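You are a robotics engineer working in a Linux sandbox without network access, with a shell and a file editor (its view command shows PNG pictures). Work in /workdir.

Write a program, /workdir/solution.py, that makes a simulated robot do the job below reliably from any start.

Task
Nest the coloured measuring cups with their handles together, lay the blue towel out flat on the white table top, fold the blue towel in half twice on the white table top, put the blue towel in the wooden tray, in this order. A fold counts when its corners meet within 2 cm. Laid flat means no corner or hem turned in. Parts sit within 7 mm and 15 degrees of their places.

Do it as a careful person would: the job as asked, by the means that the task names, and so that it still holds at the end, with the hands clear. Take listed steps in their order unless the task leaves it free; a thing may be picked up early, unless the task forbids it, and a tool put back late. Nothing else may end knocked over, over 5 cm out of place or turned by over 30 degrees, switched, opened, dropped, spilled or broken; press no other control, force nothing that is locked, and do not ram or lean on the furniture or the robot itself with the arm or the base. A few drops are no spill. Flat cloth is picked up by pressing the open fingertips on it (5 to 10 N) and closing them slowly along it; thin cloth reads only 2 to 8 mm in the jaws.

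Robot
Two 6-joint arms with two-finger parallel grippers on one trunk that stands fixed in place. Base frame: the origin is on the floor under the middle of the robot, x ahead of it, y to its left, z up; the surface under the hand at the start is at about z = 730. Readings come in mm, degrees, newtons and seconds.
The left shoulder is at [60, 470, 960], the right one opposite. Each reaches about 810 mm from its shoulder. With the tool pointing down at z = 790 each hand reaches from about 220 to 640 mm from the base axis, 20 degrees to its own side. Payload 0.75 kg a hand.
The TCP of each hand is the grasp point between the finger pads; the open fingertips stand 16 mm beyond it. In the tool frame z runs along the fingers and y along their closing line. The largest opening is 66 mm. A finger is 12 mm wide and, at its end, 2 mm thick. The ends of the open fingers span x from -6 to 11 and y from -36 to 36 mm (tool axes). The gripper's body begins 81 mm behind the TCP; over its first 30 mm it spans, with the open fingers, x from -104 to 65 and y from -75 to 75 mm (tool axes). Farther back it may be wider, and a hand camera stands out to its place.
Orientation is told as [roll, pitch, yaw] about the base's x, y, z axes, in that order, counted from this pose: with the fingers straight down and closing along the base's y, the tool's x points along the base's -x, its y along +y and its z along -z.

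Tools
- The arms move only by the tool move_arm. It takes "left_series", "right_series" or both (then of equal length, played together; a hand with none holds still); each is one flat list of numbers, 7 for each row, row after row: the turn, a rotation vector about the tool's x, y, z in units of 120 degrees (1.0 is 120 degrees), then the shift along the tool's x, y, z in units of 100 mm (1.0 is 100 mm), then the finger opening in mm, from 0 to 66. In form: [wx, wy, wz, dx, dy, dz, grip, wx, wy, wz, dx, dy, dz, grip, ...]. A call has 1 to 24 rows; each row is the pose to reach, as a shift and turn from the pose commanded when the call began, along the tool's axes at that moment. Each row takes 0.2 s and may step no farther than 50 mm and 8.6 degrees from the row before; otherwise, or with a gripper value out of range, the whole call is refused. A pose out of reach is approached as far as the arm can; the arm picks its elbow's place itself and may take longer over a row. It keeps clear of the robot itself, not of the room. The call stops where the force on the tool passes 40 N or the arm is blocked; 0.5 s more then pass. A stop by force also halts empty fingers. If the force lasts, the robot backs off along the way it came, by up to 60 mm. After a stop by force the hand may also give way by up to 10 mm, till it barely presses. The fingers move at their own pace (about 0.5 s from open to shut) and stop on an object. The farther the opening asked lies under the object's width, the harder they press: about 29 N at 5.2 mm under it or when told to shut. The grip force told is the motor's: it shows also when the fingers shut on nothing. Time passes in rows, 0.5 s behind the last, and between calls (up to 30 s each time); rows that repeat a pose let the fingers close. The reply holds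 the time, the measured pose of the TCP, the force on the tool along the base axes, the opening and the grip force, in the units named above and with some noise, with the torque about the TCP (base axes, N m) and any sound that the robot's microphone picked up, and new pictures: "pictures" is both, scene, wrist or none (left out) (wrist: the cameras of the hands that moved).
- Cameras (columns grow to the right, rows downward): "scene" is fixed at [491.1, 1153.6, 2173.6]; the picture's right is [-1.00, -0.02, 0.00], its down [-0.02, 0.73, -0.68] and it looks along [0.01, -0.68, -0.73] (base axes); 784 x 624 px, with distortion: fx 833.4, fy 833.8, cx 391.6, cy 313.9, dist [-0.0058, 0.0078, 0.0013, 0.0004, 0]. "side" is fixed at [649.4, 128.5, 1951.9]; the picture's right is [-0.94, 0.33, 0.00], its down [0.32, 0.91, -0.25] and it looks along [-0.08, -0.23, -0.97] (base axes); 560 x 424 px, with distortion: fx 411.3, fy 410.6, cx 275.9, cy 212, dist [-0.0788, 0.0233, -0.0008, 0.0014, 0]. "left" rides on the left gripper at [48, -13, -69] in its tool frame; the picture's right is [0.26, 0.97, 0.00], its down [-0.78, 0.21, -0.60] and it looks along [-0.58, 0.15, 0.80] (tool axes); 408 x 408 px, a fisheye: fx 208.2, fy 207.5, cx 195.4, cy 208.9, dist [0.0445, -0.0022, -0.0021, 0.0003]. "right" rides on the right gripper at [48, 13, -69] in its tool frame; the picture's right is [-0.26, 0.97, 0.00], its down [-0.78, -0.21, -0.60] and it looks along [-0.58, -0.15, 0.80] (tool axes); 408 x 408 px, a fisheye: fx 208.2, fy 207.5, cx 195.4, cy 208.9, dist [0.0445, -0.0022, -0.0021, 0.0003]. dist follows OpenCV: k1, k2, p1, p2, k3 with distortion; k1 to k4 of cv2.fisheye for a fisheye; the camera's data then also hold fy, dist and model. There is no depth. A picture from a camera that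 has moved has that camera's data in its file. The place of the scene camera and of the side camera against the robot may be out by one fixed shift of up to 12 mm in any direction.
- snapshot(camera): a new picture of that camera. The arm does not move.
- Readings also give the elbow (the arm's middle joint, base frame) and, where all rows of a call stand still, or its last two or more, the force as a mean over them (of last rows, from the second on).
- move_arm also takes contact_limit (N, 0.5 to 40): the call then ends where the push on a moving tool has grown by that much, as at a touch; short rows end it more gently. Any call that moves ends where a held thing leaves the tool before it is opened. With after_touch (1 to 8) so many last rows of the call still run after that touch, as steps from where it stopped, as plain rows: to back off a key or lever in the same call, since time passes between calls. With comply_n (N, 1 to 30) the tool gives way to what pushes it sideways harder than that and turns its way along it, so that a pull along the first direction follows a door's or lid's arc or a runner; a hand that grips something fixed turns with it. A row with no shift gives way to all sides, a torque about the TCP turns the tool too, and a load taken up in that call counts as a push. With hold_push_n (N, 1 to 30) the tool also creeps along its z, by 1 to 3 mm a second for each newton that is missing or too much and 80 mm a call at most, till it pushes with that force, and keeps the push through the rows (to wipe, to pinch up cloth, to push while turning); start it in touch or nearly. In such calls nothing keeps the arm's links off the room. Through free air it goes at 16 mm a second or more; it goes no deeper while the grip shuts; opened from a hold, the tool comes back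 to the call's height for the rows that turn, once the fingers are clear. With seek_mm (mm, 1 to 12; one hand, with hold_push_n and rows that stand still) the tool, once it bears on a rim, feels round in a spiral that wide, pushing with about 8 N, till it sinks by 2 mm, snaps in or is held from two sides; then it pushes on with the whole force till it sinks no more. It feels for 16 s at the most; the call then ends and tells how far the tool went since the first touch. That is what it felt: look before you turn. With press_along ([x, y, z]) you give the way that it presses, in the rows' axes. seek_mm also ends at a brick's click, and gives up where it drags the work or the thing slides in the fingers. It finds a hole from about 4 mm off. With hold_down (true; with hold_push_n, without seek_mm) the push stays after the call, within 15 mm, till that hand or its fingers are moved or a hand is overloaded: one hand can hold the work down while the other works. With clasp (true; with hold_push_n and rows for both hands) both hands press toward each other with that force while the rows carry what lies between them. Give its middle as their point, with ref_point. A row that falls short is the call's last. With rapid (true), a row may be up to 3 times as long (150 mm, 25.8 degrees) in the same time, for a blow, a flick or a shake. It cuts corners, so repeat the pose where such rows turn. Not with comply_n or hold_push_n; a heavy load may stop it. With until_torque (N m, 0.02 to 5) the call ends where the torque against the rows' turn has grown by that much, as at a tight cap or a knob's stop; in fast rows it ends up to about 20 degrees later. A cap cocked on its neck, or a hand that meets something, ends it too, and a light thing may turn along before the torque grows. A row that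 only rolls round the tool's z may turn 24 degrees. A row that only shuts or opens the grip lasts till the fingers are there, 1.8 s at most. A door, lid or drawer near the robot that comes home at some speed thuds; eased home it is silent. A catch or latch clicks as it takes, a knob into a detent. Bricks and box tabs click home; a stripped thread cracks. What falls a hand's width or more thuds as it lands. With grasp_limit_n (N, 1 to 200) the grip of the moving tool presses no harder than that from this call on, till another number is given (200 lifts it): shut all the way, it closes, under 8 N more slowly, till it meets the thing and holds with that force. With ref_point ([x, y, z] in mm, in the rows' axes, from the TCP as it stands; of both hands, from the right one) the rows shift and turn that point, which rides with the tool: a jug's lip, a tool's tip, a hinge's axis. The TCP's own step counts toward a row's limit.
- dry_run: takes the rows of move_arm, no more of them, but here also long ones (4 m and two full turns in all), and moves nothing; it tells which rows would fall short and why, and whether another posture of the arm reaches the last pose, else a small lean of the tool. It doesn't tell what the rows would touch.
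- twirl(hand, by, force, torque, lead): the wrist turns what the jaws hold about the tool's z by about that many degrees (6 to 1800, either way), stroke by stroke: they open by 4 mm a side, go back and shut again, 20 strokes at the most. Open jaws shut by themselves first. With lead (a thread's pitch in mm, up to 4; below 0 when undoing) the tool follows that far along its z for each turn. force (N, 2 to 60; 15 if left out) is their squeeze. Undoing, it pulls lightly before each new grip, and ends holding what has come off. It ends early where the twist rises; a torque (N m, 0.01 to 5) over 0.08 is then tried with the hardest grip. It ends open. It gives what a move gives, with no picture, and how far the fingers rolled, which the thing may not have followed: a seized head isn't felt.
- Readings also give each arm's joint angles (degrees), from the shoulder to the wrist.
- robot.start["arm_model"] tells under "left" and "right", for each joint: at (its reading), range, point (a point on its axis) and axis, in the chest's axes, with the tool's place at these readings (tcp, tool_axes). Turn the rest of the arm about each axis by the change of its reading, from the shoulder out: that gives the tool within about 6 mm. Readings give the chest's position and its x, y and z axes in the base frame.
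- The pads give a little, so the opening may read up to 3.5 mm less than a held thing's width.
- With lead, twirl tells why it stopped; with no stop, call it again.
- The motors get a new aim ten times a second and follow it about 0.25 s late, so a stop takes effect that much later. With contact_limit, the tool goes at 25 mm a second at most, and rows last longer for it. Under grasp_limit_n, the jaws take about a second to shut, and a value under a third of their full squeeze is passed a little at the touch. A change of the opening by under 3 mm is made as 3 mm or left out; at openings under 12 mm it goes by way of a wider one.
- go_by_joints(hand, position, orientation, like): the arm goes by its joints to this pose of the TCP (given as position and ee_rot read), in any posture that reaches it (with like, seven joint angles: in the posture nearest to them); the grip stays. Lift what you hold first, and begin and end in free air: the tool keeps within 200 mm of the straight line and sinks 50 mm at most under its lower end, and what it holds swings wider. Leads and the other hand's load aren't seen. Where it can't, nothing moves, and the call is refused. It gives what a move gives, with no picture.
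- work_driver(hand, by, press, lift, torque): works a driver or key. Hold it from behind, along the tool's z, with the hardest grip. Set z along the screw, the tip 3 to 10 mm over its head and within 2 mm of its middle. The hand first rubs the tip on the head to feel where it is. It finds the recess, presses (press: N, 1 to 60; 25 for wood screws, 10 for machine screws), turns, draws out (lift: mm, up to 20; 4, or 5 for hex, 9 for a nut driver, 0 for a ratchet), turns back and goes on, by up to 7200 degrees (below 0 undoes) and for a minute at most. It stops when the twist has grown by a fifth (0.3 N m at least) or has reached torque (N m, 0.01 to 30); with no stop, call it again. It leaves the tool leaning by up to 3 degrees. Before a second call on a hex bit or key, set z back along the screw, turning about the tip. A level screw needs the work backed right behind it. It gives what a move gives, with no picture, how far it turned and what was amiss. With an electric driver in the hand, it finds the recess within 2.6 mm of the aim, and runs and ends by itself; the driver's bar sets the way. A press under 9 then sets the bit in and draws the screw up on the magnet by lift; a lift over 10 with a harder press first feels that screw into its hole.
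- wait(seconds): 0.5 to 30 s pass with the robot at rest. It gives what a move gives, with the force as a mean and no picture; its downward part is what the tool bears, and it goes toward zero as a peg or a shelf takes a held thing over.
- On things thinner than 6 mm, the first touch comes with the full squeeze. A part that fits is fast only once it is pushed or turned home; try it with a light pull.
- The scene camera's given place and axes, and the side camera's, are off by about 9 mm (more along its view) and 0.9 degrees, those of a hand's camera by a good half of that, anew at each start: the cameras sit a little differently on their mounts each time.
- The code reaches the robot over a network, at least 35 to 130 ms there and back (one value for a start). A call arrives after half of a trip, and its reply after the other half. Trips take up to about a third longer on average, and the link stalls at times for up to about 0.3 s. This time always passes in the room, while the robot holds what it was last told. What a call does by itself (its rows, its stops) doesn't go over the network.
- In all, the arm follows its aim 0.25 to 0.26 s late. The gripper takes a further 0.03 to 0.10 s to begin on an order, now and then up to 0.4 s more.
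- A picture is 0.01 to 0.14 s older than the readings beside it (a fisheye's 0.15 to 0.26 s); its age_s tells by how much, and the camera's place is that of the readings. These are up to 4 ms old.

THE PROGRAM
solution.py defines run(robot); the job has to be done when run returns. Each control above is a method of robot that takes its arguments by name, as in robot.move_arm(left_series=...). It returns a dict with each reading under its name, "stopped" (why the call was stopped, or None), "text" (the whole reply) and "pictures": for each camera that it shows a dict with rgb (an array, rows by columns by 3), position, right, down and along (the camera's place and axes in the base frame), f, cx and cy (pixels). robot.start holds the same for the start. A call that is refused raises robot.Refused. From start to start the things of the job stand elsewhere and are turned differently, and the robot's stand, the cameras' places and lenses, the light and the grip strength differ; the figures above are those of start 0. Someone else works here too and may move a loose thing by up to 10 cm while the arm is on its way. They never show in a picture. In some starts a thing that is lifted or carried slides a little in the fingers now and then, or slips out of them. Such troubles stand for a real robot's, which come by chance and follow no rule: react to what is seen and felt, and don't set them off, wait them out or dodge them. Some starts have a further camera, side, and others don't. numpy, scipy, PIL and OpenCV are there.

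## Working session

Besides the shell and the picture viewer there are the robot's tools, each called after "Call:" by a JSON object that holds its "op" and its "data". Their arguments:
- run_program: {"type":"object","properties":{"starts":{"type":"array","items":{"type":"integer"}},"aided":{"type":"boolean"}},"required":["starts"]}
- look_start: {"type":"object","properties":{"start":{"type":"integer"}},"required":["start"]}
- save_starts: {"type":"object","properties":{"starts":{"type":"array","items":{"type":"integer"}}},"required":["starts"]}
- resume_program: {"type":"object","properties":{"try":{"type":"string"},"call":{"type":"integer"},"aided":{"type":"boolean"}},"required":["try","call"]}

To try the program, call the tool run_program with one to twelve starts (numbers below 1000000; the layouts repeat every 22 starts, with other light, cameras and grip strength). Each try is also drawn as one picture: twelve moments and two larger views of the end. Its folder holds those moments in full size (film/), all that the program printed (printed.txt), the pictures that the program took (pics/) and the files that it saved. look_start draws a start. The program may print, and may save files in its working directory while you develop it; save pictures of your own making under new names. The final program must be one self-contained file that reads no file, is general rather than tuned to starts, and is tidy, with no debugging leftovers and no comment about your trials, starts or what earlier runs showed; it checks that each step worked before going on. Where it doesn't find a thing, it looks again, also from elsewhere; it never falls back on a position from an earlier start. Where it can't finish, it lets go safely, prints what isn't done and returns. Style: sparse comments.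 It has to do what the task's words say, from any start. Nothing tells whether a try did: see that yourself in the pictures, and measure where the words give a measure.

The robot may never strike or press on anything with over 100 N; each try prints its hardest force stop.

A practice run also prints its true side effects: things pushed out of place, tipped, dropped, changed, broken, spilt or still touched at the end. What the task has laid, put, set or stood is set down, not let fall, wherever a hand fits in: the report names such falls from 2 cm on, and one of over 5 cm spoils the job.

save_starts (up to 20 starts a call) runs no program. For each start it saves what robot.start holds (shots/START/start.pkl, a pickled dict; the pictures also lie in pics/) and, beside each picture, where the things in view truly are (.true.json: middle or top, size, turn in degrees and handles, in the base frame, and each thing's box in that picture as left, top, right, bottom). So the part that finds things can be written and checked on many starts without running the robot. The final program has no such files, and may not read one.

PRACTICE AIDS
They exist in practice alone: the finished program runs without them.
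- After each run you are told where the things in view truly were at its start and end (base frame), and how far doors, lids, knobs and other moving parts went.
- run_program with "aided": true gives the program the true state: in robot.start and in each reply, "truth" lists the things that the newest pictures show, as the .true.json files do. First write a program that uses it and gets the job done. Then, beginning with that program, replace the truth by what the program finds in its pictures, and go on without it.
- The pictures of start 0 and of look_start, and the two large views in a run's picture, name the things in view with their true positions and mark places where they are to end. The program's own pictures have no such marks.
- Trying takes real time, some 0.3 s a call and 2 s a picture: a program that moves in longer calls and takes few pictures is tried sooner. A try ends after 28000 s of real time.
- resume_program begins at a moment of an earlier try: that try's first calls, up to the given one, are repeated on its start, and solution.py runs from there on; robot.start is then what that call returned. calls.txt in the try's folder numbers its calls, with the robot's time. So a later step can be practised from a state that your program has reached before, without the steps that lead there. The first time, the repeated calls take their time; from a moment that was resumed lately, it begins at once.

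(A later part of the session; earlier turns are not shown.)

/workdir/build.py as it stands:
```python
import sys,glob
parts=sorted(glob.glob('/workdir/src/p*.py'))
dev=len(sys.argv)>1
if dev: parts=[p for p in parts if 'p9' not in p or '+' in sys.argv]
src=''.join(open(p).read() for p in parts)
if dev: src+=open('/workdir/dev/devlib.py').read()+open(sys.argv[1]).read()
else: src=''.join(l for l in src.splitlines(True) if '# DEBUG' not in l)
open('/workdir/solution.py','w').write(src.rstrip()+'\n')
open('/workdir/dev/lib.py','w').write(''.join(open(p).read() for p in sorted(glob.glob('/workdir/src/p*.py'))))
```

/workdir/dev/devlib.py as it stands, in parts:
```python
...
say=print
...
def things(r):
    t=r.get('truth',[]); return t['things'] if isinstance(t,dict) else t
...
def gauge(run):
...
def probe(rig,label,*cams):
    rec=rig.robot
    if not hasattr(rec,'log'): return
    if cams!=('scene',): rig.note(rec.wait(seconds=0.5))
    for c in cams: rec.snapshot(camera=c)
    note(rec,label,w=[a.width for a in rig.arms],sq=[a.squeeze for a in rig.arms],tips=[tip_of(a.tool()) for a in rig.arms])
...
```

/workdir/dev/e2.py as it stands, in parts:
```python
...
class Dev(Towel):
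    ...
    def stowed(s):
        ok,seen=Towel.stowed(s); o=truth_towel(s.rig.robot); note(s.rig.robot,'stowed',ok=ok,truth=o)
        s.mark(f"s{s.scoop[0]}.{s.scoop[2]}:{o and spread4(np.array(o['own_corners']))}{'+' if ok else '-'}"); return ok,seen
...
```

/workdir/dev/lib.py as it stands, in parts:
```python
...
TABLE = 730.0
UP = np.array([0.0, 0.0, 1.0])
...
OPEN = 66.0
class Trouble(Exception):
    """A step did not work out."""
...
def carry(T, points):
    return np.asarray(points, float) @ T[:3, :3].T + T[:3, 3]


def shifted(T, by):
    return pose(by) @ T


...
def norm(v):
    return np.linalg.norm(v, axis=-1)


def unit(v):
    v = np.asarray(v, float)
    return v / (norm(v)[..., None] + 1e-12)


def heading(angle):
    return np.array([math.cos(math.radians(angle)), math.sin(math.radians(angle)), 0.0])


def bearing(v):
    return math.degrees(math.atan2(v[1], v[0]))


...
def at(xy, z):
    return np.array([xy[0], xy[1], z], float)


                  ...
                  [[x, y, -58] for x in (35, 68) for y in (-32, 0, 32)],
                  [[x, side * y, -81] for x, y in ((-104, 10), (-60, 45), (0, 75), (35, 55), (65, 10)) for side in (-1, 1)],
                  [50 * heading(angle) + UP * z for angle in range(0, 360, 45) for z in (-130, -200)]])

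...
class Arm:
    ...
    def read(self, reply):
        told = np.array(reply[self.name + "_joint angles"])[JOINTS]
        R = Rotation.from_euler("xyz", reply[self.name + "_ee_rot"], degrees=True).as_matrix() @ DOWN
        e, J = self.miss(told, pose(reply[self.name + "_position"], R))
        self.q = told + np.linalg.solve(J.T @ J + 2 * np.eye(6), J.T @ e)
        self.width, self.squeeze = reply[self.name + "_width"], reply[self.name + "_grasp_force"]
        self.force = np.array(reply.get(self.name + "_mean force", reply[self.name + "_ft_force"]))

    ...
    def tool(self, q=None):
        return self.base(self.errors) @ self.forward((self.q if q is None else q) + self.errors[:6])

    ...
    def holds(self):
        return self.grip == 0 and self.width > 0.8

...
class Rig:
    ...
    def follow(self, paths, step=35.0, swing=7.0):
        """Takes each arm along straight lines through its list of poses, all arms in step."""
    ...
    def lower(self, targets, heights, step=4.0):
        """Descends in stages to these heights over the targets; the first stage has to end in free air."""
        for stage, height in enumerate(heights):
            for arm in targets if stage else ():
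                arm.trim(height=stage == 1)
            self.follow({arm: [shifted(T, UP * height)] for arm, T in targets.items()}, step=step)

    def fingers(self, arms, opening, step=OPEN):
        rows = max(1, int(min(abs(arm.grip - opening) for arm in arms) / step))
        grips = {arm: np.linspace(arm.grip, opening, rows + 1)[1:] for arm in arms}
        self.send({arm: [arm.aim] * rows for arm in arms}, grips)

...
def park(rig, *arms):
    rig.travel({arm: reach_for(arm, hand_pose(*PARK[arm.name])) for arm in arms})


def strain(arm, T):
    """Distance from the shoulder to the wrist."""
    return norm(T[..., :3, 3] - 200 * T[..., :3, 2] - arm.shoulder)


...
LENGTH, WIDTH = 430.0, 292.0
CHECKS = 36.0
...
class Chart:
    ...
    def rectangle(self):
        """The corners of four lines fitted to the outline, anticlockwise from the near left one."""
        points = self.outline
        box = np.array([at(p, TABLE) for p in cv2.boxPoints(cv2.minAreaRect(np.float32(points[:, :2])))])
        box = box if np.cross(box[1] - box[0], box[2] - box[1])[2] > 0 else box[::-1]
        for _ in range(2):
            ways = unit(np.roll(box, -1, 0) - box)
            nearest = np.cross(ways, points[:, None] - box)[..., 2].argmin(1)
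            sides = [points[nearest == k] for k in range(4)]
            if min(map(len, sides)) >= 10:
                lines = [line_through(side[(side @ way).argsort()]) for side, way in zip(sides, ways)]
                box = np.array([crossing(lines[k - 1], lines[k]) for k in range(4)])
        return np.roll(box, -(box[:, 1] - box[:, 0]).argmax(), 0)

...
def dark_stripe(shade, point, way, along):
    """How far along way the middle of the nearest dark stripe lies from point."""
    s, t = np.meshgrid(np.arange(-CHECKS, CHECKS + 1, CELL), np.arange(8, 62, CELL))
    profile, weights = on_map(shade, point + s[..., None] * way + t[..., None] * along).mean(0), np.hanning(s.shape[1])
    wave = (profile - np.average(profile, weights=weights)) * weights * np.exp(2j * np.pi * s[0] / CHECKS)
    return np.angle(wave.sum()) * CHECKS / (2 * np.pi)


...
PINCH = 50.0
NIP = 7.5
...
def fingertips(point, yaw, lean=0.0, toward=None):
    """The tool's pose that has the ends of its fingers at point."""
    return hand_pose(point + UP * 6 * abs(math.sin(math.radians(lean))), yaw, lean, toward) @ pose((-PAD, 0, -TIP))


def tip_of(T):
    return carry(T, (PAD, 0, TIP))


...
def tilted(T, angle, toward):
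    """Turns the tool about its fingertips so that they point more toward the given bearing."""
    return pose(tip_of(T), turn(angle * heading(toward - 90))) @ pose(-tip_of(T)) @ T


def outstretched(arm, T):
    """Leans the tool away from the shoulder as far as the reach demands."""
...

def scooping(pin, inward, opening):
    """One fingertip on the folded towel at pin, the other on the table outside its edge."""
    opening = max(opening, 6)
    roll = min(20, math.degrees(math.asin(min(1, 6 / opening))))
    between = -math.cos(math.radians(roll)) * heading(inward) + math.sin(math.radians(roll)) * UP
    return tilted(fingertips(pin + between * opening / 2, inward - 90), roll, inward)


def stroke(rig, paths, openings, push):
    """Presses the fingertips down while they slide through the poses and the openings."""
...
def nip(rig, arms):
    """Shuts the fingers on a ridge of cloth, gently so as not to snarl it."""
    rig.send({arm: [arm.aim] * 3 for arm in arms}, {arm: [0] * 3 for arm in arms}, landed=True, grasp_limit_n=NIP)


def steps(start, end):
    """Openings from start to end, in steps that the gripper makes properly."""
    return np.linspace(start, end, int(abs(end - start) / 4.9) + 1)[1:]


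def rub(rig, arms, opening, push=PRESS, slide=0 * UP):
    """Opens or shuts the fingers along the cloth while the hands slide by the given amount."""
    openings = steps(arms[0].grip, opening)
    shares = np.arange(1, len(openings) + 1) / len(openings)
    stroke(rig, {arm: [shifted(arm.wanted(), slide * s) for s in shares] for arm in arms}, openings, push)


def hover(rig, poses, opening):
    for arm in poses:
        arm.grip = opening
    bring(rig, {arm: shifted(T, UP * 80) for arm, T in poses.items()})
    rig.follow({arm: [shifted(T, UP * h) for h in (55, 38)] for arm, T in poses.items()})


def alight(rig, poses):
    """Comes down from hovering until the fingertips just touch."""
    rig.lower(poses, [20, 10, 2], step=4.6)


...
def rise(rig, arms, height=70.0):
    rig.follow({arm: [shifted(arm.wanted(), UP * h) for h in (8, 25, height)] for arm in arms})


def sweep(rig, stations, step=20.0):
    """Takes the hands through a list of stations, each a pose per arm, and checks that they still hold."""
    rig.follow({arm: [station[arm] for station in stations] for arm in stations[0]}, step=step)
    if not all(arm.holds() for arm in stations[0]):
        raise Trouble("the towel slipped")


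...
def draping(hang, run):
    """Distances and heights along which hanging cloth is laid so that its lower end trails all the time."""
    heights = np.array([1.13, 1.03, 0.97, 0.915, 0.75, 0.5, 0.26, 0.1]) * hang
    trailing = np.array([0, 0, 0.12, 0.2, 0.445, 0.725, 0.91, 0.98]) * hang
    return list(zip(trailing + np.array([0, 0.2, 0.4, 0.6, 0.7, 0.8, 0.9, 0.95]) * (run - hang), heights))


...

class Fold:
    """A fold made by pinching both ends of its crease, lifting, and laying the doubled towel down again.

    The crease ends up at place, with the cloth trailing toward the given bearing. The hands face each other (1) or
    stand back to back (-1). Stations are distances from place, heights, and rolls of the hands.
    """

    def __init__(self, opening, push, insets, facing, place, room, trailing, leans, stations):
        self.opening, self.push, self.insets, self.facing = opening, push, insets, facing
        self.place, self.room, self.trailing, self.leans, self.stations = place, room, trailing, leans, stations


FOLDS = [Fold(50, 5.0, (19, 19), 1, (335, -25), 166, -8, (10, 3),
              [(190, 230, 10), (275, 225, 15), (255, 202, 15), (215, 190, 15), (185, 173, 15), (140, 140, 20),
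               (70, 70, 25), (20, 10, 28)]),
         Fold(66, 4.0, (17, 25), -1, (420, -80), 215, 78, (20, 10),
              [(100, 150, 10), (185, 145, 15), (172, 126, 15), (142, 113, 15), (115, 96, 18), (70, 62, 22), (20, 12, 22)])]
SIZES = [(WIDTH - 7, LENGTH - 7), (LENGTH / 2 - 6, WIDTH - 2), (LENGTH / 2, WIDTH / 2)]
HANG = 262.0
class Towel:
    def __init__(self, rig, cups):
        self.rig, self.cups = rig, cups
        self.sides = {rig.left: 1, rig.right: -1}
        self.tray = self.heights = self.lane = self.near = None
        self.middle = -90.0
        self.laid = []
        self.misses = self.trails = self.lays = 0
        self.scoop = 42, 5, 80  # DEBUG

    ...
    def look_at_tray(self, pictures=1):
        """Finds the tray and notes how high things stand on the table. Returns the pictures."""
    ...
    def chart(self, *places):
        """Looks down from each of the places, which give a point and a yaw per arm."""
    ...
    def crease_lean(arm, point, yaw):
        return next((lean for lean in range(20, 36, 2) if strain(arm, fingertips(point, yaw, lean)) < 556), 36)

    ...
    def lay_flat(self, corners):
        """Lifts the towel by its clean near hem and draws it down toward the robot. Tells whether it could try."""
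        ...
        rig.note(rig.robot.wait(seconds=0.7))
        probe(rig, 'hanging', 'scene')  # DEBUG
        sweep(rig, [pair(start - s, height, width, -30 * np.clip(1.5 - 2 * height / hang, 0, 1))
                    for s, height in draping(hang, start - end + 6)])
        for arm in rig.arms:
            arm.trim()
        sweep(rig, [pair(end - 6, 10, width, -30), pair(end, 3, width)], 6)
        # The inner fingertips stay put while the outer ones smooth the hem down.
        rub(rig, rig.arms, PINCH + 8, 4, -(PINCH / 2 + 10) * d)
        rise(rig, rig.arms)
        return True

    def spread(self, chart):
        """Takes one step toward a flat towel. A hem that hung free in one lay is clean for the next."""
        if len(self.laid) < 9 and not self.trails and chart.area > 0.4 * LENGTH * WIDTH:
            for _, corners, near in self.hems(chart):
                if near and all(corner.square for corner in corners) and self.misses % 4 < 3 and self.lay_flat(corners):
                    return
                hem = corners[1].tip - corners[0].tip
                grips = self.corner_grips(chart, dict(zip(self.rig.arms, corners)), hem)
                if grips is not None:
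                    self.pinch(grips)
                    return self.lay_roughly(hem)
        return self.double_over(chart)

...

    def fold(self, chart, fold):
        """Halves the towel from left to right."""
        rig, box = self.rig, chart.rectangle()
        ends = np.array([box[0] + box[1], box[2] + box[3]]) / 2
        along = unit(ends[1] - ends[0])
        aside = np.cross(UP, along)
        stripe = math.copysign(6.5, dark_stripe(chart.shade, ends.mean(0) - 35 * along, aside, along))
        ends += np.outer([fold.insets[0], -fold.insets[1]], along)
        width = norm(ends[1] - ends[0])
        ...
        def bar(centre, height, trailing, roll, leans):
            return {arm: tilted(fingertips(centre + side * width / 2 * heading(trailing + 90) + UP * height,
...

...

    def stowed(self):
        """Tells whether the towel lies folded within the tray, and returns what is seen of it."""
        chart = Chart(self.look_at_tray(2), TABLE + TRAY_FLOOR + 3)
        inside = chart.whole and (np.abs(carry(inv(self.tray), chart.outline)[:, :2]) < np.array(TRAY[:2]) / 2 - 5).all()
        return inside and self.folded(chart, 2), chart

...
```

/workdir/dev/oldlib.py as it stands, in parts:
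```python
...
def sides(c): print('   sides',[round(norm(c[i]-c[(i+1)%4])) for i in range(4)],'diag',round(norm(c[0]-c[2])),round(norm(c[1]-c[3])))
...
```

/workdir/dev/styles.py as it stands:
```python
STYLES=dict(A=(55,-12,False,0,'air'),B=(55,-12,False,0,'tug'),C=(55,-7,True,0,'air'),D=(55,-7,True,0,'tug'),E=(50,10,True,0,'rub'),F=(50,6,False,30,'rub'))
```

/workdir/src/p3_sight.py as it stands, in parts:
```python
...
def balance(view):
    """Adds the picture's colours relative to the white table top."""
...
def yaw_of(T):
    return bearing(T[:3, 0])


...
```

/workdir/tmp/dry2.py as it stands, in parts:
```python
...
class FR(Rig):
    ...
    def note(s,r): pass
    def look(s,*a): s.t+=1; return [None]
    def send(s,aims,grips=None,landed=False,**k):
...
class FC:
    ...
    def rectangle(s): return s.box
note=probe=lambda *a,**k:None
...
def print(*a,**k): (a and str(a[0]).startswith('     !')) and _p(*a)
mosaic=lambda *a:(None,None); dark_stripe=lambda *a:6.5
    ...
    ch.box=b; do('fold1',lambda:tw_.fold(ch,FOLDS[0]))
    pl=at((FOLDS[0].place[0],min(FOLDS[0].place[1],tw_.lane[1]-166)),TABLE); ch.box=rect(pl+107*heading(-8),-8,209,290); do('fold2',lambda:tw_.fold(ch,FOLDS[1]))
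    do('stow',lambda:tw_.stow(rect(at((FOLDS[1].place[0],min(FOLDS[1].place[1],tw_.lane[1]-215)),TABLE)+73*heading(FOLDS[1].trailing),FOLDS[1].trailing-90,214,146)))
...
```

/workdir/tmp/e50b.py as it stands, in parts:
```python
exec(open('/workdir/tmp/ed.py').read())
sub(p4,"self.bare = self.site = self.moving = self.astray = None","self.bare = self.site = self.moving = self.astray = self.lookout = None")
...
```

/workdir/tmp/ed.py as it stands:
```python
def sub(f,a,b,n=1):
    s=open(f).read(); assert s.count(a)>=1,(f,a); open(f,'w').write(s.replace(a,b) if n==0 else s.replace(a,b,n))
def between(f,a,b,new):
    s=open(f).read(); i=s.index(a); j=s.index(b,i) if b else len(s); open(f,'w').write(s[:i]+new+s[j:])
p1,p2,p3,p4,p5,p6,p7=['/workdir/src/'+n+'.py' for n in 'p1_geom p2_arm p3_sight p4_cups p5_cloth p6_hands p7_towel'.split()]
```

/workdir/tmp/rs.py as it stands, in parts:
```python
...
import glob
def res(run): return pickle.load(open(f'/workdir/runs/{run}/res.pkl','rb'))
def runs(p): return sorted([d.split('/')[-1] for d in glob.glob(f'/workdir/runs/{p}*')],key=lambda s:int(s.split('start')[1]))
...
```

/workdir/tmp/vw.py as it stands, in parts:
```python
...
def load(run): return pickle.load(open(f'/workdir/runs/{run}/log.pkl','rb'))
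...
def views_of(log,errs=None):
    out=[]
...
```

View /workdir/tmp/m.png

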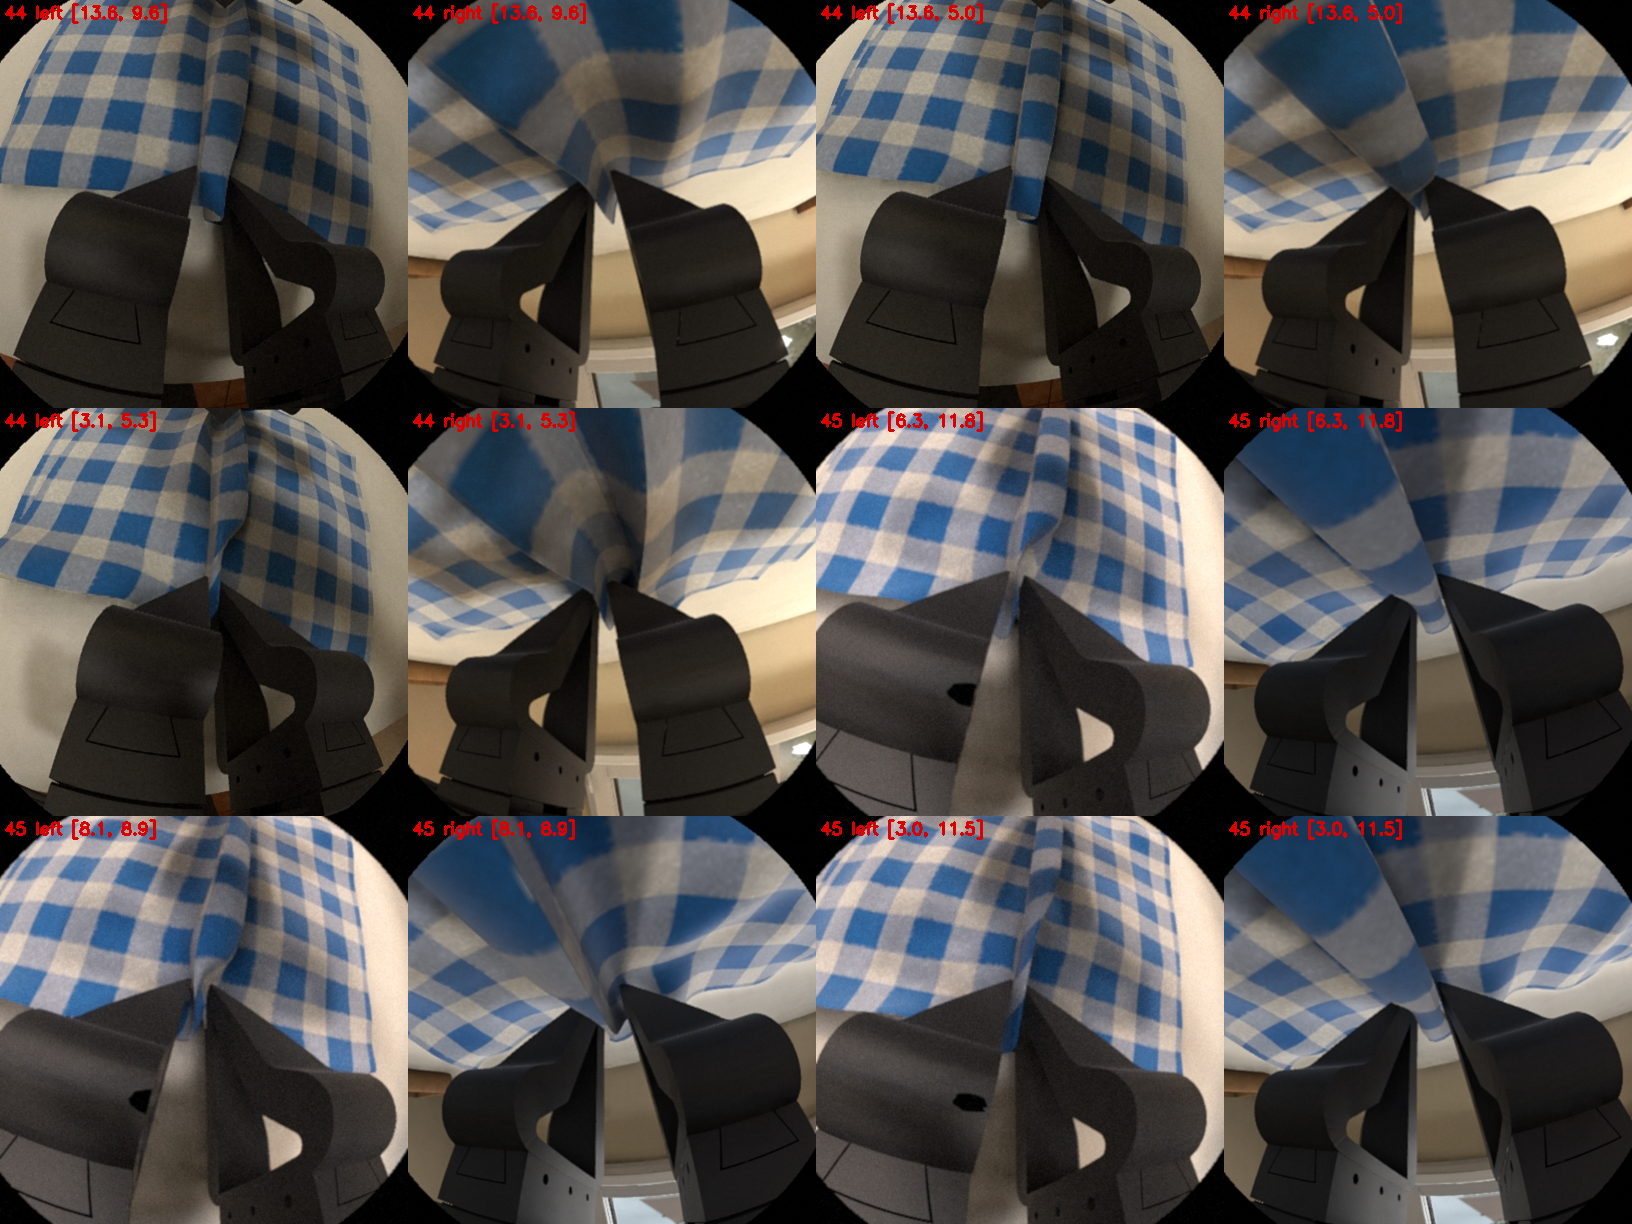

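```bash
cd /workdir && cp -r src src_054 && cat > tmp/e.py <<'E'
exec(open('/workdir/tmp/ed.py').read())
sub(p2,"for x, y in ((-104, 10), (-60, 45), (0, 75), (35, 55), (65, 10)) for side in (-1, 1)],",
 "for x, y in ((-104, 10), (-60, 45), (0, 75), (35, 55), (65, 10)) for side in (-1, 1)],\n                  [[-104, 0, -125]],")
sub(p6,'''def scooping(pin''','''def rolled(arm, T, toward):
    """Like outstretched, but as far as possible by tilting toward the given bearing alone."""
    options = [tilted(T, angle, toward) for angle in range(0, 60, 2)]
    return outstretched(arm, min(options, key=lambda option: max(562, strain(arm, option))))


def scooping(pin''')
sub(p6,'''    """Shuts the fingers on a ridge of cloth, gently so as not to snarl it."""
    rig.send({arm: [arm.aim] * 3 for arm in arms}, {arm: [0] * 3 for arm in arms}, landed=True, grasp_limit_n=NIP)
''','''    """Shuts the fingers on a ridge of cloth, gently so as not to snarl it; a thick one needs more."""
    for force in (NIP, 16):
        if arms:
            rig.send({arm: [arm.aim] * 3 for arm in arms}, {arm: [0] * 3 for arm in arms}, landed=True, grasp_limit_n=force)
        arms = [arm for arm in arms if arm.width > 6.5]
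''')
sub(p5,'''        """The corners of four lines fitted to the outline, anticlockwise from the near left one."""''','''        """The corners of four lines fitted to the outline, anticlockwise, with the nearer long side first."""''')
sub(p5,'''        return np.roll(box, -(box[:, 1] - box[:, 0]).argmax(), 0)''','''        sides = np.roll(box, -1, 0) - box
        return np.roll(box, -(norm(sides) + np.roll(norm(sides), 2) - 0.1 * sides[:, 1]).argmax(), 0)''')
between(p7,'class Fold:','SIZES = ','''class Fold:
    """A fold made by pinching both ends of its crease, lifting, and laying the doubled towel down again.

    The crease ends up at place, with the cloth trailing toward the given bearing. The hands face each other (1) or
    stand back to back (-1). Stations are distances from place, heights, and rolls of the hands.
    """

    def __init__(self, opening, push, insets, facing, place, room, trailing, stations):
        self.opening, self.push, self.insets, self.facing = opening, push, insets, facing
        self.place, self.room, self.trailing, self.stations = place, room, trailing, stations


FOLDS = [Fold(50, 6.0, (19, 19), 1, (340, -25), 166, -14,
              [(190, 230, 10), (270, 225, 15), (250, 202, 15), (215, 190, 15), (185, 173, 15), (140, 140, 20),
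               (70, 70, 25), (20, 10, 28)]),
         Fold(66, 9.0, (17, 25), -1, (415, -95), 215, 45,
              [(100, 150, 10), (185, 145, 15), (172, 126, 15), (142, 113, 15), (115, 96, 18), (70, 62, 22), (20, 12, 22)])]
''')
between(p7,'    def fold(self, chart, fold):','    def stowed(self):','''    def bar(self, fold, centre, width, trailing, leans, roll=0):
        """The hands' poses at the two ends of a crease."""
        return {arm: tilted(fingertips(centre + side * width / 2 * heading(trailing + 90), trailing - 90 * side * fold.facing,
                                       side * fold.facing * lean), roll, trailing)
                for (arm, side), lean in zip(self.sides.items(), leans)}

    def find_crease(self, chart, fold):
        """Brings the hands over the towel's middle line. Returns its middle, their distance, its normal and their leans."""
        rig, box = self.rig, chart.rectangle()
        ends = np.array([box[0] + box[1], box[2] + box[3]]) / 2
        along = unit(ends[1] - ends[0])
        aside = np.cross(UP, along)
        stripe = math.copysign(6.5, dark_stripe(chart.shade, ends.mean(0) - 35 * along, aside, along))
        ends += np.outer([fold.insets[0], -fold.insets[1]], along)
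        width = norm(ends[1] - ends[0])
        leans = [self.crease_lean(arm, end, bearing(along)) for arm, end in zip(rig.arms, ends)]
        leans[0] = max(leans[0], leans[1] - 5 * fold.facing)
        # The checks, seen from near by, mark the middle line more finely than the outline does.
        hover(rig, self.bar(fold, ends.mean(0), width, bearing(aside), leans), fold.opening)
        shade = mosaic(rig.look(*rig.arms), blueness, TABLE + 2)[0]
        shifts = np.array([dark_stripe(shade, end, aside, way * along) for end, way in zip(ends, (1, -1))]) - stripe
        ends += np.outer(((shifts + CHECKS / 2) % CHECKS - CHECKS / 2).clip(-9, 9), aside)
        note(rig.robot, 'crease', ends=ends, shifts=shifts, stripe=stripe, box=box, leans=leans)  # DEBUG
        return ends.mean(0), width, bearing(ends[1] - ends[0]) + 90, leans

    def pinch_crease(self, poses, fold):
        rig = self.rig
        alight(rig, poses)
        rub(rig, rig.arms, 11, fold.push)
        nip(rig, rig.arms)

    def fold(self, chart, fold):
        """Halves the towel from left to right."""
        rig = self.rig
        middle, width, lying, leans = self.find_crease(chart, fold)
        self.pinch_crease(self.bar(fold, middle, width, lying, leans), fold)
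        probe(rig, 'shut', 'left', 'right')  # DEBUG
        if not all(arm.holds() and arm.width < 15 for arm in rig.arms):
            rub(rig, rig.arms, fold.opening, fold.push)
            rise(rig, rig.arms)
            raise Trouble("the crease did not come up between the fingers")
        d, (s, height, roll) = heading(fold.trailing), fold.stations[0]
        place = at((fold.place[0], min(fold.place[1], self.lane[1] - fold.room)), TABLE)
        flared = leans[0] - 4, leans[1] + 2
        stations = [(middle + UP * h, width + wider, lying, leans, 0) for h, wider in ((10, 0), (40, 2), (height - 12, 4))]
        stations.append((place + s * d + UP * height, width + 4, (lying + fold.trailing) / 2, flared, roll))
        stations += [(place + s * d + UP * height, width + 4, fold.trailing, flared, roll) for s, height, roll in fold.stations[1:]]
        stations = [{arm: rolled(arm, T, station[2]) for arm, T in self.bar(fold, *station).items()} for station in stations]
        sweep(rig, stations[:5])
        probe(rig, 'hanging', 'scene')  # DEBUG
        sweep(rig, stations[5:], 15)
        probe(rig, 'landed', 'scene')  # DEBUG
        rig.fingers(rig.arms, 24)
        rig.follow({arm: [outstretched(arm, shifted(T, UP * height - s * d)) for s, height in ((22, 14), (34, 70))]
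                    for arm, T in stations[-1].items()}, step=15)

    # Stowing

    def scoop_up(self, box):
        """Takes the folded towel by its short open edge, which clamps all four layers, and lifts it."""
        rig, arm = self.rig, self.rig.right
        depth, push, aside = self.scoop[:3]
        inward = bearing(box[2] - box[1]) + 90
        pin = box[2] + aside * heading(inward + 90) + depth * heading(inward)
        hover(rig, {arm: scooping(pin, inward, OPEN)}, OPEN)
        alight(rig, {arm: scooping(pin, inward, OPEN)})
        openings = steps(OPEN, 14)
        stroke(rig, {arm: [shifted(scooping(pin, inward, opening), UP * 2) for opening in openings]}, openings, push)
        nip(rig, [arm])
        probe(rig, 'scooped', 'right')  # DEBUG
        sweep(rig, [{arm: outstretched(arm, scooping(pin + s * heading(inward) + UP * height, inward, 0))}
                    for s, height in ((0, 12), (10, 70), (50, 160), (70, 235))])
        probe(rig, 'lifted', 'scene')  # DEBUG

    def lay_down(self, middle, inward):
        """Lays the folded towel down as it lay before, around this middle and drawn against the given bearing."""
        rig, arm, d = self.rig, self.rig.right, heading(inward)
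        depth, _, aside, opening, push = self.scoop
        pin, hang = middle - (LENGTH / 4 - depth) * d + (aside - WIDTH / 4) * heading(inward + 90), LENGTH / 2 - depth + 7
        path = [(hang + 20, hang + 55)] + [(hang + 20 - s, height) for s, height in draping(hang, hang + 20)]
        stations = [{arm: rolled(arm, scooping(pin + s * d + UP * height, inward, 0), inward)} for s, height in path]
        sweep(rig, stations[:1])
        probe(rig, 'hanging', 'scene')  # DEBUG
        sweep(rig, stations[1:], 15)
        rig.lower({arm: scooping(pin, inward, 0)}, [12, 3])
        probe(rig, 'landed', 'scene')  # DEBUG
        openings = steps(6, opening)
        stroke(rig, {arm: [shifted(scooping(pin, inward, opening), UP * 3) for opening in openings]}, openings, push)
        rise(rig, [arm], 80)

    def stow(self, box):
        park(self.rig, self.rig.left)
        self.look_at_tray()
        self.scoop_up(box)
        self.lay_down(self.tray[:3, 3], yaw_of(self.tray))

''')
sub(p7,"self.scoop = 42, 5, 80","self.scoop = 42, 5, 68, 46, 4")
sub(p7,"if near and all(corner.square for corner in corners) and self.misses % 4 < 3 and self.lay_flat(corners):",
"""clean = all(corner.square for corner in corners) and (self.laid or chart.area > 0.9 * LENGTH * WIDTH)
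                if near and clean and self.misses % 4 < 3 and self.lay_flat(corners):""")
sub(p7,"rub(rig, rig.arms, PINCH + 8, 4, -(PINCH / 2 + 10) * d)","rub(rig, rig.arms, PINCH + 8, 6, -(PINCH / 2 + 10) * d)")
E
python3 tmp/e.py && python3 build.py dev/e2.py && sed -i 's/heading(-8),-8,209,290/heading(FOLDS[0].trailing),FOLDS[0].trailing,209,290/' tmp/dry2.py && python3 tmp/dry2.py 2>&1 | cut -c1-210
cat > tmp/tr.py <<'E'
exec(open('/workdir/tmp/rs.py').read())
out=[]
for r in runs('054')+runs('050')+runs('049'):
    try: log=load(r); R=res(r); G=gauge(r)
    except Exception as e: continue
    V=views_of(log); t0=[e for e in R if e['label']=='scan']
    if not t0: continue
    tr=next(o for n,k,x in log for o in things(x) if 'tray' in o['name'])
    c=carry(G,[*tr['centre'][:2],730])
    vs=[v for v in V if v.arm.name=='right' and v.j>t0[0]['call']-25 and norm((tip_of(v.arm.tool())-c)[:2])<170 and tip_of(v.arm.tool())[2]>980]
    for v in vs[:3]:
        balance(v); out.append((r,v,c,tr['yaw']+yaw_of(G)))
for _,v,_,_ in out: v.truth=None
pickle.dump(out,open('/workdir/tmp/trayviews.pkl','wb')); say(len(out))
E
python3 tmp/tr.py; grep -n "def balance" -A22 src/p3_sight.py
```

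```text
== 255 (420, 240) (555, -499, -3) mid -98.0 site (array([440., -75., 730.]), 0)
   fold1 TROUBLE the left hand cannot reach [385.  99. 755.]
     ! stow right tip [ 495. -502.  750.] wrist [ 417. -500.  949.] q [ -6.  28. 118.   9.  12.  80.] step 1 touch False
     ! stow right tip [ 493. -502.  744.] wrist [ 416. -500.  944.] q [ -6.  29. 118.   9.  11.  80.] step 6 touch False
   double290:39 double490:107 rough1:34 rough2:34 near:34 far:32 views:10 fold2:28 stow:42
   apart {'scan': 23, 'fold1': 36, 'fold2': 16}
== 205 (410, 280) (493, -441, 8) mid -55.0 site (array([430., -65., 730.]), 0)
   fold1 TROUBLE the left hand cannot reach [384.  98. 755.]
     ! stow right tip [ 441. -455.  776.] wrist [ 367. -467.  977.] q [ -1.  17. 130.  18.  12.  66.] step 5 touch False
     ! stow right tip [ 430. -456.  754.] wrist [ 356. -469.  955.] q [ -1.  20. 132.  28.   7.  55.] step 3 touch False
     ! stow right tip [ 435. -457.  752.] wrist [ 358. -469.  951.] q [ -1.  21. 132.  34.   6.  50.] step 3 touch False
     ! stow right tip [ 434. -457.  744.] wrist [ 357. -469.  944.] q [ -1.  23. 132.  40.   5.  44.] step 23 touch False
   double290:39 double490:107 rough1:34 rough2:31 near:34 far:32 views:10 fold2:28 stow:41
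   apart {'scan': 23, 'fold1': 25, 'fold2': 16}
== 255 (410, 180) (458, -545, 1) mid -130.0 site (array([ 440., -110.,  730.]), -4)
     ! near left tip [364.  94. 751.] wrist [467.  88. 939.] q [ 42.  58.  58.  21.  85. -53.] step 8 touch True
     ! fold1 left tip [ 318. -112.  774.] wrist [185. -78. 939.] q [ 76.  59.  56. -43.  52. 103.] step 17 touch False
   fold1 TROUBLE the left hand cannot reach [385.  80. 755.]
     ! stow right tip [ 404. -553.  776.] wrist [ 329. -555.  977.] q [-19.  15. 135.  35.  12.  38.] step 10 touch False
     ! stow right tip [ 393. -553.  754.] wrist [ 318. -555.  955.] q [-20.  18. 137.  57.   8.  15.] step 5 touch False
     ! stow right tip [ 398. -556.  751.] wrist [ 320. -557.  951.] q [-20.  19. 137.  66.   7.   6.] step 4 touch False
     ! stow right tip [ 396. -555.  743.] wrist [ 320. -557.  944.] q [-20.  21. 137.  74.   7.  -2.] step 35 touch False
   double290:39 double490:107 rough1:34 rough2:34 near:34 far:35 views:10 fold2:28 stow:42
   apart {'scan': 30, 'fold1': 41, 'fold2': 26}
== 255 (520, 180) (458, -545, 1) mid -130.0 site (array([ 460., -115.,  730.]), -12)
     ! fold1 left tip [340. -98. 774.] wrist [217. -65. 946.] q [ 73.  57.  59. -39.  49.  88.] step 16 touch False
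   fold1 TROUBLE the left hand cannot reach [385.  80. 755.]
     ! stow right tip [ 404. -553.  776.] wrist [ 329. -555.  977.] q [-19.  15. 135.  35.  12.  38.] step 10 touch False
     ! stow right tip [ 393. -553.  754.] wrist [ 318. -555.  955.] q [-20.  18. 137.  57.   8.  15.] step 5 touch False
     ! stow right tip [ 398. -556.  751.] wrist [ 320. -557.  951.] q [-20.  19. 137.  66.   7.   6.] step 4 touch False
     ! stow right tip [ 396. -555.  743.] wrist [ 320. -557.  944.] q [-20.  21. 137.  74.   7.  -2.] step 35 touch False
   double290:39 double490:107 rough1:32 rough2:34 near:33 far:0NO views:10 fold2:28 stow:42
   apart {'scan': 30, 'fold1': 54, 'fold2': 26}
== 155 (450, 230) (431, -489, 11) mid -89.0 site (array([420., -75., 730.]), -4)
     ! rough2 right tip [ 505. -302.  843.] wrist [ 394. -269. 1024.] q [ 30.  21. 110. -40.  33. -96.] step 15 touch False
   fold1 TROUBLE the left hand cannot reach [384.  96. 755.]
     ! stow right tip [ 562. -467.  964.] wrist [ 484. -484. 1163.] q [-4. 15. 89. 10. 54. 71.] step 15 touch False
     ! stow right tip [ 368. -508.  754.] wrist [ 295. -523.  955.] q [-14.  15. 144.  80.   8. -12.] step 6 touch False
     ! stow right tip [ 373. -511.  750.] wrist [ 297. -525.  951.] q [-15.  17. 143.  91.   8. -23.] step 5 touch False
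     ! stow right tip [ 372. -509.  743.] wrist [ 297. -525.  944.] q [-15.  18. 143. 100.   8. -33.] step 38 touch False
   double290:39 double490:107 rough1:34 rough2:34 near:34 far:32 views:10 fold2:28 stow:41
   apart {'scan': 23, 'fold1': 21, 'fold2': 16}
22:def balance(view):
23-    """Adds the picture's colours relative to the white table top."""
24-    height, width = view.rgb.shape[:2]
25-    uv = np.stack(np.meshgrid(np.arange(4, width, 4), np.arange(4, height, 4)), -1).reshape(-1, 2)
26-    x, y, _ = view.on_plane(uv, TABLE).T
27-    colours = view.rgb[uv[:, 1], uv[:, 0]].astype(float)
28-    bright = colours.max(1)
29-    pale = (colours.min(1) > 0.55 * bright) & (bright < 250) & (colours[:, 2] < 1.15 * colours[:, 0])
30-    on_table = pale & (x > 270) & (x < 800) & (y > -400) & (y < 240)
31-    pick = on_table if on_table.sum() > 60 else pale
32-    pick &= bright > 0.6 * np.percentile(bright[pick], 80)
33-    view.white = np.median(colours[pick], 0).astype(np.float32)
34-    view.image = cv2.GaussianBlur(view.rgb.astype(np.float32), (0, 0), 0.6) / view.white
35-    view.hue, view.saturation, view.value = cv2.split(cv2.cvtColor(view.image, cv2.COLOR_RGB2HSV))
36-    view.dark = (view.value < 0.36) & (view.saturation * view.value < 0.09)
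37-    return view
38-
39-
40-def unblocked(view):
41-    """From 0 on the fingers, the lens's rim and other dark things to 1 well clear of them."""
42-    free = np.uint8(~cv2.morphologyEx(np.uint8(view.dark), cv2.MORPH_OPEN, np.ones((5, 5))).astype(bool))
43-    for side in (-1, 1):
44-        uv = view.pixels(carry(inv(view.arm.mount), finger_points(view.opening, side)))Traceback (most recent call last):
  File "/workdir/tmp/tr.py", line 9, in <module>
    c=carry(G,[*tr['centre'][:2],730])
                ~~^^^^^^^^^^
KeyError: 'centre'
```

```bash
cd /workdir && cat > tmp/e.py <<'E'
exec(open('/workdir/tmp/ed.py').read())
sub(p7,'''    stand back to back (-1). Stations are distances from place, heights, and rolls of the hands.
    """

    def __init__(self, opening, push, insets, facing, place, room, trailing, stations):
        self.opening, self.push, self.insets, self.facing = opening, push, insets, facing''','''    stand back to back (-1); their fingers flare outward so that no corner curls in. Stations are distances from place,
    heights, and rolls of the hands.
    """

    def __init__(self, opening, push, insets, facing, flare, place, room, trailing, stations):
        self.opening, self.push, self.insets, self.facing, self.flare = opening, push, insets, facing, flare''')
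sub(p7,"(19, 19), 1, (340","(19, 19), 1, (14, 2), (340")
sub(p7,"(17, 25), -1, (415","(17, 25), -1, (0, 1), (415")
sub(p7,"flared = leans[0] - 4, leans[1] + 2","flared = leans[0] - fold.flare[0], leans[1] + fold.flare[1]")
sub(p7,"(70, 70, 25), (20, 10, 28)]","(70, 70, 25), (20, 10, 25)]")
sub(p6,"def scooping(pin, inward, opening):","def scooping(pin, inward, opening, most=20):")
sub(p6,"roll = min(20, math","roll = min(most, math")
sub(p7,"rolled(arm, scooping(pin + s * d + UP * height, inward, 0), inward)} for s, height in path]","rolled(arm, scooping(pin + s * d + UP * height, inward, 0, 10), inward)} for s, height in path]")
sub(p7,"rig.lower({arm: scooping(pin, inward, 0)}, [12, 3])","rig.lower({arm: scooping(pin, inward, 0, 10)}, [12, 3])")
sub(p7,"[shifted(scooping(pin, inward, opening), UP * 3) for opening in openings]}, openings, push)\n        rise","[shifted(scooping(pin, inward, opening, 10), UP * 3) for opening in openings]}, openings, push)\n        rise")
sub(p7,"self.lay_down(self.tray[:3, 3], yaw_of(self.tray))","self.lay_down(self.tray[:3, 3], yaw_of(self.tray) + 180 * (self.tray[0, 3] < 485))")
E
python3 tmp/e.py && python3 build.py dev/e2.py && sed -i 's/^cases=\[\(.*\)\]$/cases=[\1,(205,(410,280),(369,-520,5)),(205,(410,280),(484,-560,-6))]/' tmp/dry2.py && python3 tmp/dry2.py 2>&1 | cut -c1-210; python3 - <<'E'
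import json,glob
for f in glob.glob('/workdir/shots/3/pics/*side.true.json')+glob.glob('/workdir/shots/3/pics/*scene.true.json'):
    t=json.load(open(f)); t=t['things'] if isinstance(t,dict) else t
    print([o for o in t if 'tray' in o['name']]); break
E
```

```text
== 255 (420, 240) (555, -499, -3) mid -98.0 site (array([440., -75., 730.]), 0)
     ! fold1 left tip [624.  32. 983.] wrist [ 494.  148. 1109.] q [ 36.  41.  57.  13.  26. -81.] step 18 touch False
     ! fold1 left tip [390.  91. 745.] wrist [326. 188. 925.] q [  46.   34.  112.   80.    4. -135.] step 0 touch True
     ! fold1 left tip [383.  90. 766.] wrist [316. 190. 943.] q [  47.   31.  114.   83.    3. -137.] step 20 touch False
   double290:39 double490:107 rough1:34 rough2:34 near:34 far:32 views:10 fold1:32 fold2:28 stow:42
   apart {'scan': 30, 'fold1': 14, 'fold2': 25}
== 205 (410, 280) (493, -441, 8) mid -55.0 site (array([430., -65., 730.]), 0)
     ! fold1 left tip [307. -74. 771.] wrist [200. -66. 957.] q [ 75.  55.  60. -32.  57.  95.] step 15 touch False
     ! fold1 left tip [414.  84. 775.] wrist [342. 162. 961.] q [ 47.  32. 105.   3.  11. -58.] step 5 touch False
     ! fold1 left tip [390.  90. 745.] wrist [318. 168. 931.] q [ 49.  34. 110.  -5.   4. -48.] step 0 touch False
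     ! fold1 left tip [383.  88. 766.] wrist [307. 170. 949.] q [ 50.  31. 112.  -9.   4. -43.] step 6 touch False
   double290:39 double490:107 rough1:34 rough2:31 near:34 far:32 views:10 fold1:32 fold2:28 stow:41
   apart {'scan': 21, 'fold1': 0, 'fold2': 20}
== 255 (410, 180) (458, -545, 1) mid -130.0 site (array([ 440., -110.,  730.]), -4)
     ! near left tip [364.  94. 751.] wrist [467.  88. 939.] q [ 42.  58.  58.  21.  85. -53.] step 8 touch True
     ! fold1 left tip [ 318. -112.  774.] wrist [185. -78. 939.] q [ 76.  59.  56. -43.  52. 103.] step 17 touch False
     ! fold1 left tip [422.  63. 785.] wrist [358. 161. 966.] q [ 45.  33. 102.  29.  12. -85.] step 14 touch False
     ! fold1 left tip [390.  72. 745.] wrist [326. 169. 925.] q [  48.   36.  108.   60.    4. -113.] step 0 touch True
     ! fold1 left tip [383.  70. 767.] wrist [316. 171. 944.] q [  49.   32.  111.   61.    3. -113.] step 16 touch False
   double290:39 double490:107 rough1:34 rough2:34 near:34 far:35 views:10 fold1:31 fold2:28 stow:42
   apart {'scan': 36, 'fold1': 41, 'fold2': 28}
== 255 (520, 180) (458, -545, 1) mid -130.0 site (array([ 460., -115.,  730.]), -12)
     ! fold1 left tip [340. -98. 774.] wrist [217. -65. 946.] q [ 73.  57.  59. -39.  49.  88.] step 15 touch False
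     ! fold1 left tip [422.  63. 785.] wrist [358. 161. 966.] q [ 45.  33. 102.  29.  12. -85.] step 14 touch False
     ! fold1 left tip [390.  72. 745.] wrist [326. 169. 925.] q [  48.   36.  108.   60.    4. -113.] step 0 touch False
     ! fold1 left tip [383.  70. 767.] wrist [316. 171. 944.] q [  49.   32.  111.   61.    3. -113.] step 16 touch False
   double290:39 double490:107 rough1:32 rough2:34 near:33 far:0NO views:10 fold1:30 fold2:28 stow:42
   apart {'scan': 36, 'fold1': 40, 'fold2': 28}
== 155 (450, 230) (431, -489, 11) mid -89.0 site (array([420., -75., 730.]), -4)
     ! rough2 right tip [ 505. -302.  843.] wrist [ 394. -269. 1024.] q [ 30.  21. 110. -40.  33. -96.] step 15 touch False
     ! fold1 left tip [298. -75. 771.] wrist [218. -61. 969.] q [ 73.  54.  60. -22.  56.  84.] step 19 touch False
   double290:39 double490:107 rough1:34 rough2:34 near:34 far:32 views:10 fold1:32 fold2:28 stow:42
   apart {'scan': 19, 'fold1': 2, 'fold2': 25}
== 205 (410, 280) (369, -520, 5) mid -87.0 site (array([420., -75., 730.]), -4)
     ! fold1 left tip [298. -75. 771.] wrist [218. -61. 969.] q [ 73.  54.  60. -22.  56.  84.] step 19 touch False
   double290:39 double490:107 rough1:34 rough2:34 near:34 far:32 views:10 fold1:32 fold2:28 stow:42
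   apart {'scan': 19, 'fold1': 2, 'fold2': 25}
== 205 (410, 280) (484, -560, -6) mid -90.0 site (array([420., -75., 730.]), -4)
     ! fold1 left tip [298. -75. 771.] wrist [218. -61. 969.] q [ 73.  54.  60. -22.  56.  84.] step 19 touch False
   double290:39 double490:107 rough1:34 rough2:34 near:34 far:32 views:10 fold1:32 fold2:28 stow:42
   apart {'scan': 19, 'fold1': 2, 'fold2': 25}
[{'name': 'wooden tray', 'top': [548.0, -504.0, 736.0], 'size': [213.0, 273.0], 'yaw': -93.0}, {'name': 'wooden tray', 'centre': [548.0, -504.0, 745.0], 'size': [225.0, 285.0, 30.0], 'yaw': -93.0, 'tilt': 0, 'foot_top_z': [730.0, 760.0], 'box': [228, 280, 299, 342]}]
```

```bash
cd /workdir && cat > tmp/e.py <<'E'
exec(open('/workdir/tmp/ed.py').read())
sub(p7,'''    The crease ends up at place, with the cloth trailing toward the given bearing. The hands face each other (1) or
    stand back to back (-1); their fingers flare outward so that no corner curls in. Stations are distances from place,
    heights, and rolls of the hands.''','''    The crease ends up at place, with the cloth trailing toward the given bearing. The left hand faces the right one (1)
    or away (-1); the fingers flare outward so that no corner curls in. Stations are distances from place, heights,
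    and rolls of the hands.''')
sub(p7,'''        return {arm: tilted(fingertips(centre + side * width / 2 * heading(trailing + 90), trailing - 90 * side * fold.facing,
                                       side * fold.facing * lean), roll, trailing)
                for (arm, side), lean in zip(self.sides.items(), leans)}''','''        return {arm: tilted(fingertips(centre + side * width / 2 * heading(trailing + 90), trailing - 90 * way, way * lean), roll, trailing)
                for (arm, side), way, lean in zip(self.sides.items(), (fold.facing, 1), leans)}''')
sub(p7,"flared = leans[0] - fold.flare[0], leans[1] + fold.flare[1]","flared = (5 if fold.facing > 0 else leans[0]), leans[1] + 1")
sub(p7,"facing, flare, place","facing, place"); sub(p7,", self.facing, self.flare = opening, push, insets, facing, flare",", self.facing = opening, push, insets, facing")
sub(p7,"1, (14, 2), (340","1, (340"); sub(p7,"-1, (0, 1), (415","-1, (415")
sub(p7,"        leans[0] = max(leans[0], leans[1] - 5 * fold.facing)\n","        leans[0] = max(leans[0], leans[1] - 5 * fold.facing)\n")
E
python3 tmp/e.py && python3 build.py dev/e2.py && python3 tmp/dry2.py 2>&1 | cut -c1-210 | grep -v double; sed -i "s/if 'tray' in o\['name'\])/if 'tray' in o['name'] and 'centre' in o)/" tmp/tr.py; python3 tmp/tr.py
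```

```text
== 255 (420, 240) (555, -499, -3) mid -98.0 site (array([440., -75., 730.]), 0)
   fold1 TROUBLE the right hand cannot reach [ 561. -203.  962.]
   apart {'scan': 30, 'fold1': 48, 'fold2': 25}
== 205 (410, 280) (493, -441, 8) mid -55.0 site (array([430., -65., 730.]), 0)
   fold1 TROUBLE the right hand cannot reach [ 561. -203.  962.]
   apart {'scan': 28, 'fold1': 34, 'fold2': 20}
== 255 (410, 180) (458, -545, 1) mid -130.0 site (array([ 440., -110.,  730.]), -4)
     ! near left tip [364.  94. 751.] wrist [467.  88. 939.] q [ 42.  58.  58.  21.  85. -53.] step 8 touch True
     ! fold1 left tip [ 318. -112.  774.] wrist [185. -78. 939.] q [ 76.  59.  56. -43.  52. 103.] step 19 touch False
   fold1 TROUBLE the right hand cannot reach [ 372. -178.  815.]
   apart {'scan': 36, 'fold1': 43, 'fold2': 28}
== 255 (520, 180) (458, -545, 1) mid -130.0 site (array([ 460., -115.,  730.]), -12)
     ! fold1 left tip [340. -98. 774.] wrist [217. -65. 946.] q [ 73.  57.  59. -39.  49.  88.] step 17 touch False
   fold1 TROUBLE the right hand cannot reach [ 373. -177.  815.]
   apart {'scan': 36, 'fold1': 28, 'fold2': 28}
== 155 (450, 230) (431, -489, 11) mid -89.0 site (array([420., -75., 730.]), -4)
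     ! rough2 right tip [ 505. -302.  843.] wrist [ 394. -269. 1024.] q [ 30.  21. 110. -40.  33. -96.] step 15 touch False
     ! fold1 left tip [298. -75. 771.] wrist [218. -61. 969.] q [ 73.  54.  60. -22.  56.  84.] step 18 touch False
   fold1 TROUBLE the right hand cannot reach [ 373. -158.  815.]
   apart {'scan': 30, 'fold1': 13, 'fold2': 25}
== 205 (410, 280) (369, -520, 5) mid -87.0 site (array([420., -75., 730.]), -4)
     ! fold1 left tip [298. -75. 771.] wrist [218. -61. 969.] q [ 73.  54.  60. -22.  56.  84.] step 18 touch False
   fold1 TROUBLE the right hand cannot reach [ 373. -158.  815.]
   apart {'scan': 30, 'fold1': 13, 'fold2': 25}
== 205 (410, 280) (484, -560, -6) mid -90.0 site (array([420., -75., 730.]), -4)
     ! fold1 left tip [298. -75. 771.] wrist [218. -61. 969.] q [ 73.  54.  60. -22.  56.  84.] step 18 touch False
   fold1 TROUBLE the right hand cannot reach [ 373. -158.  815.]
   apart {'scan': 30, 'fold1': 13, 'fold2': 25}
78
```

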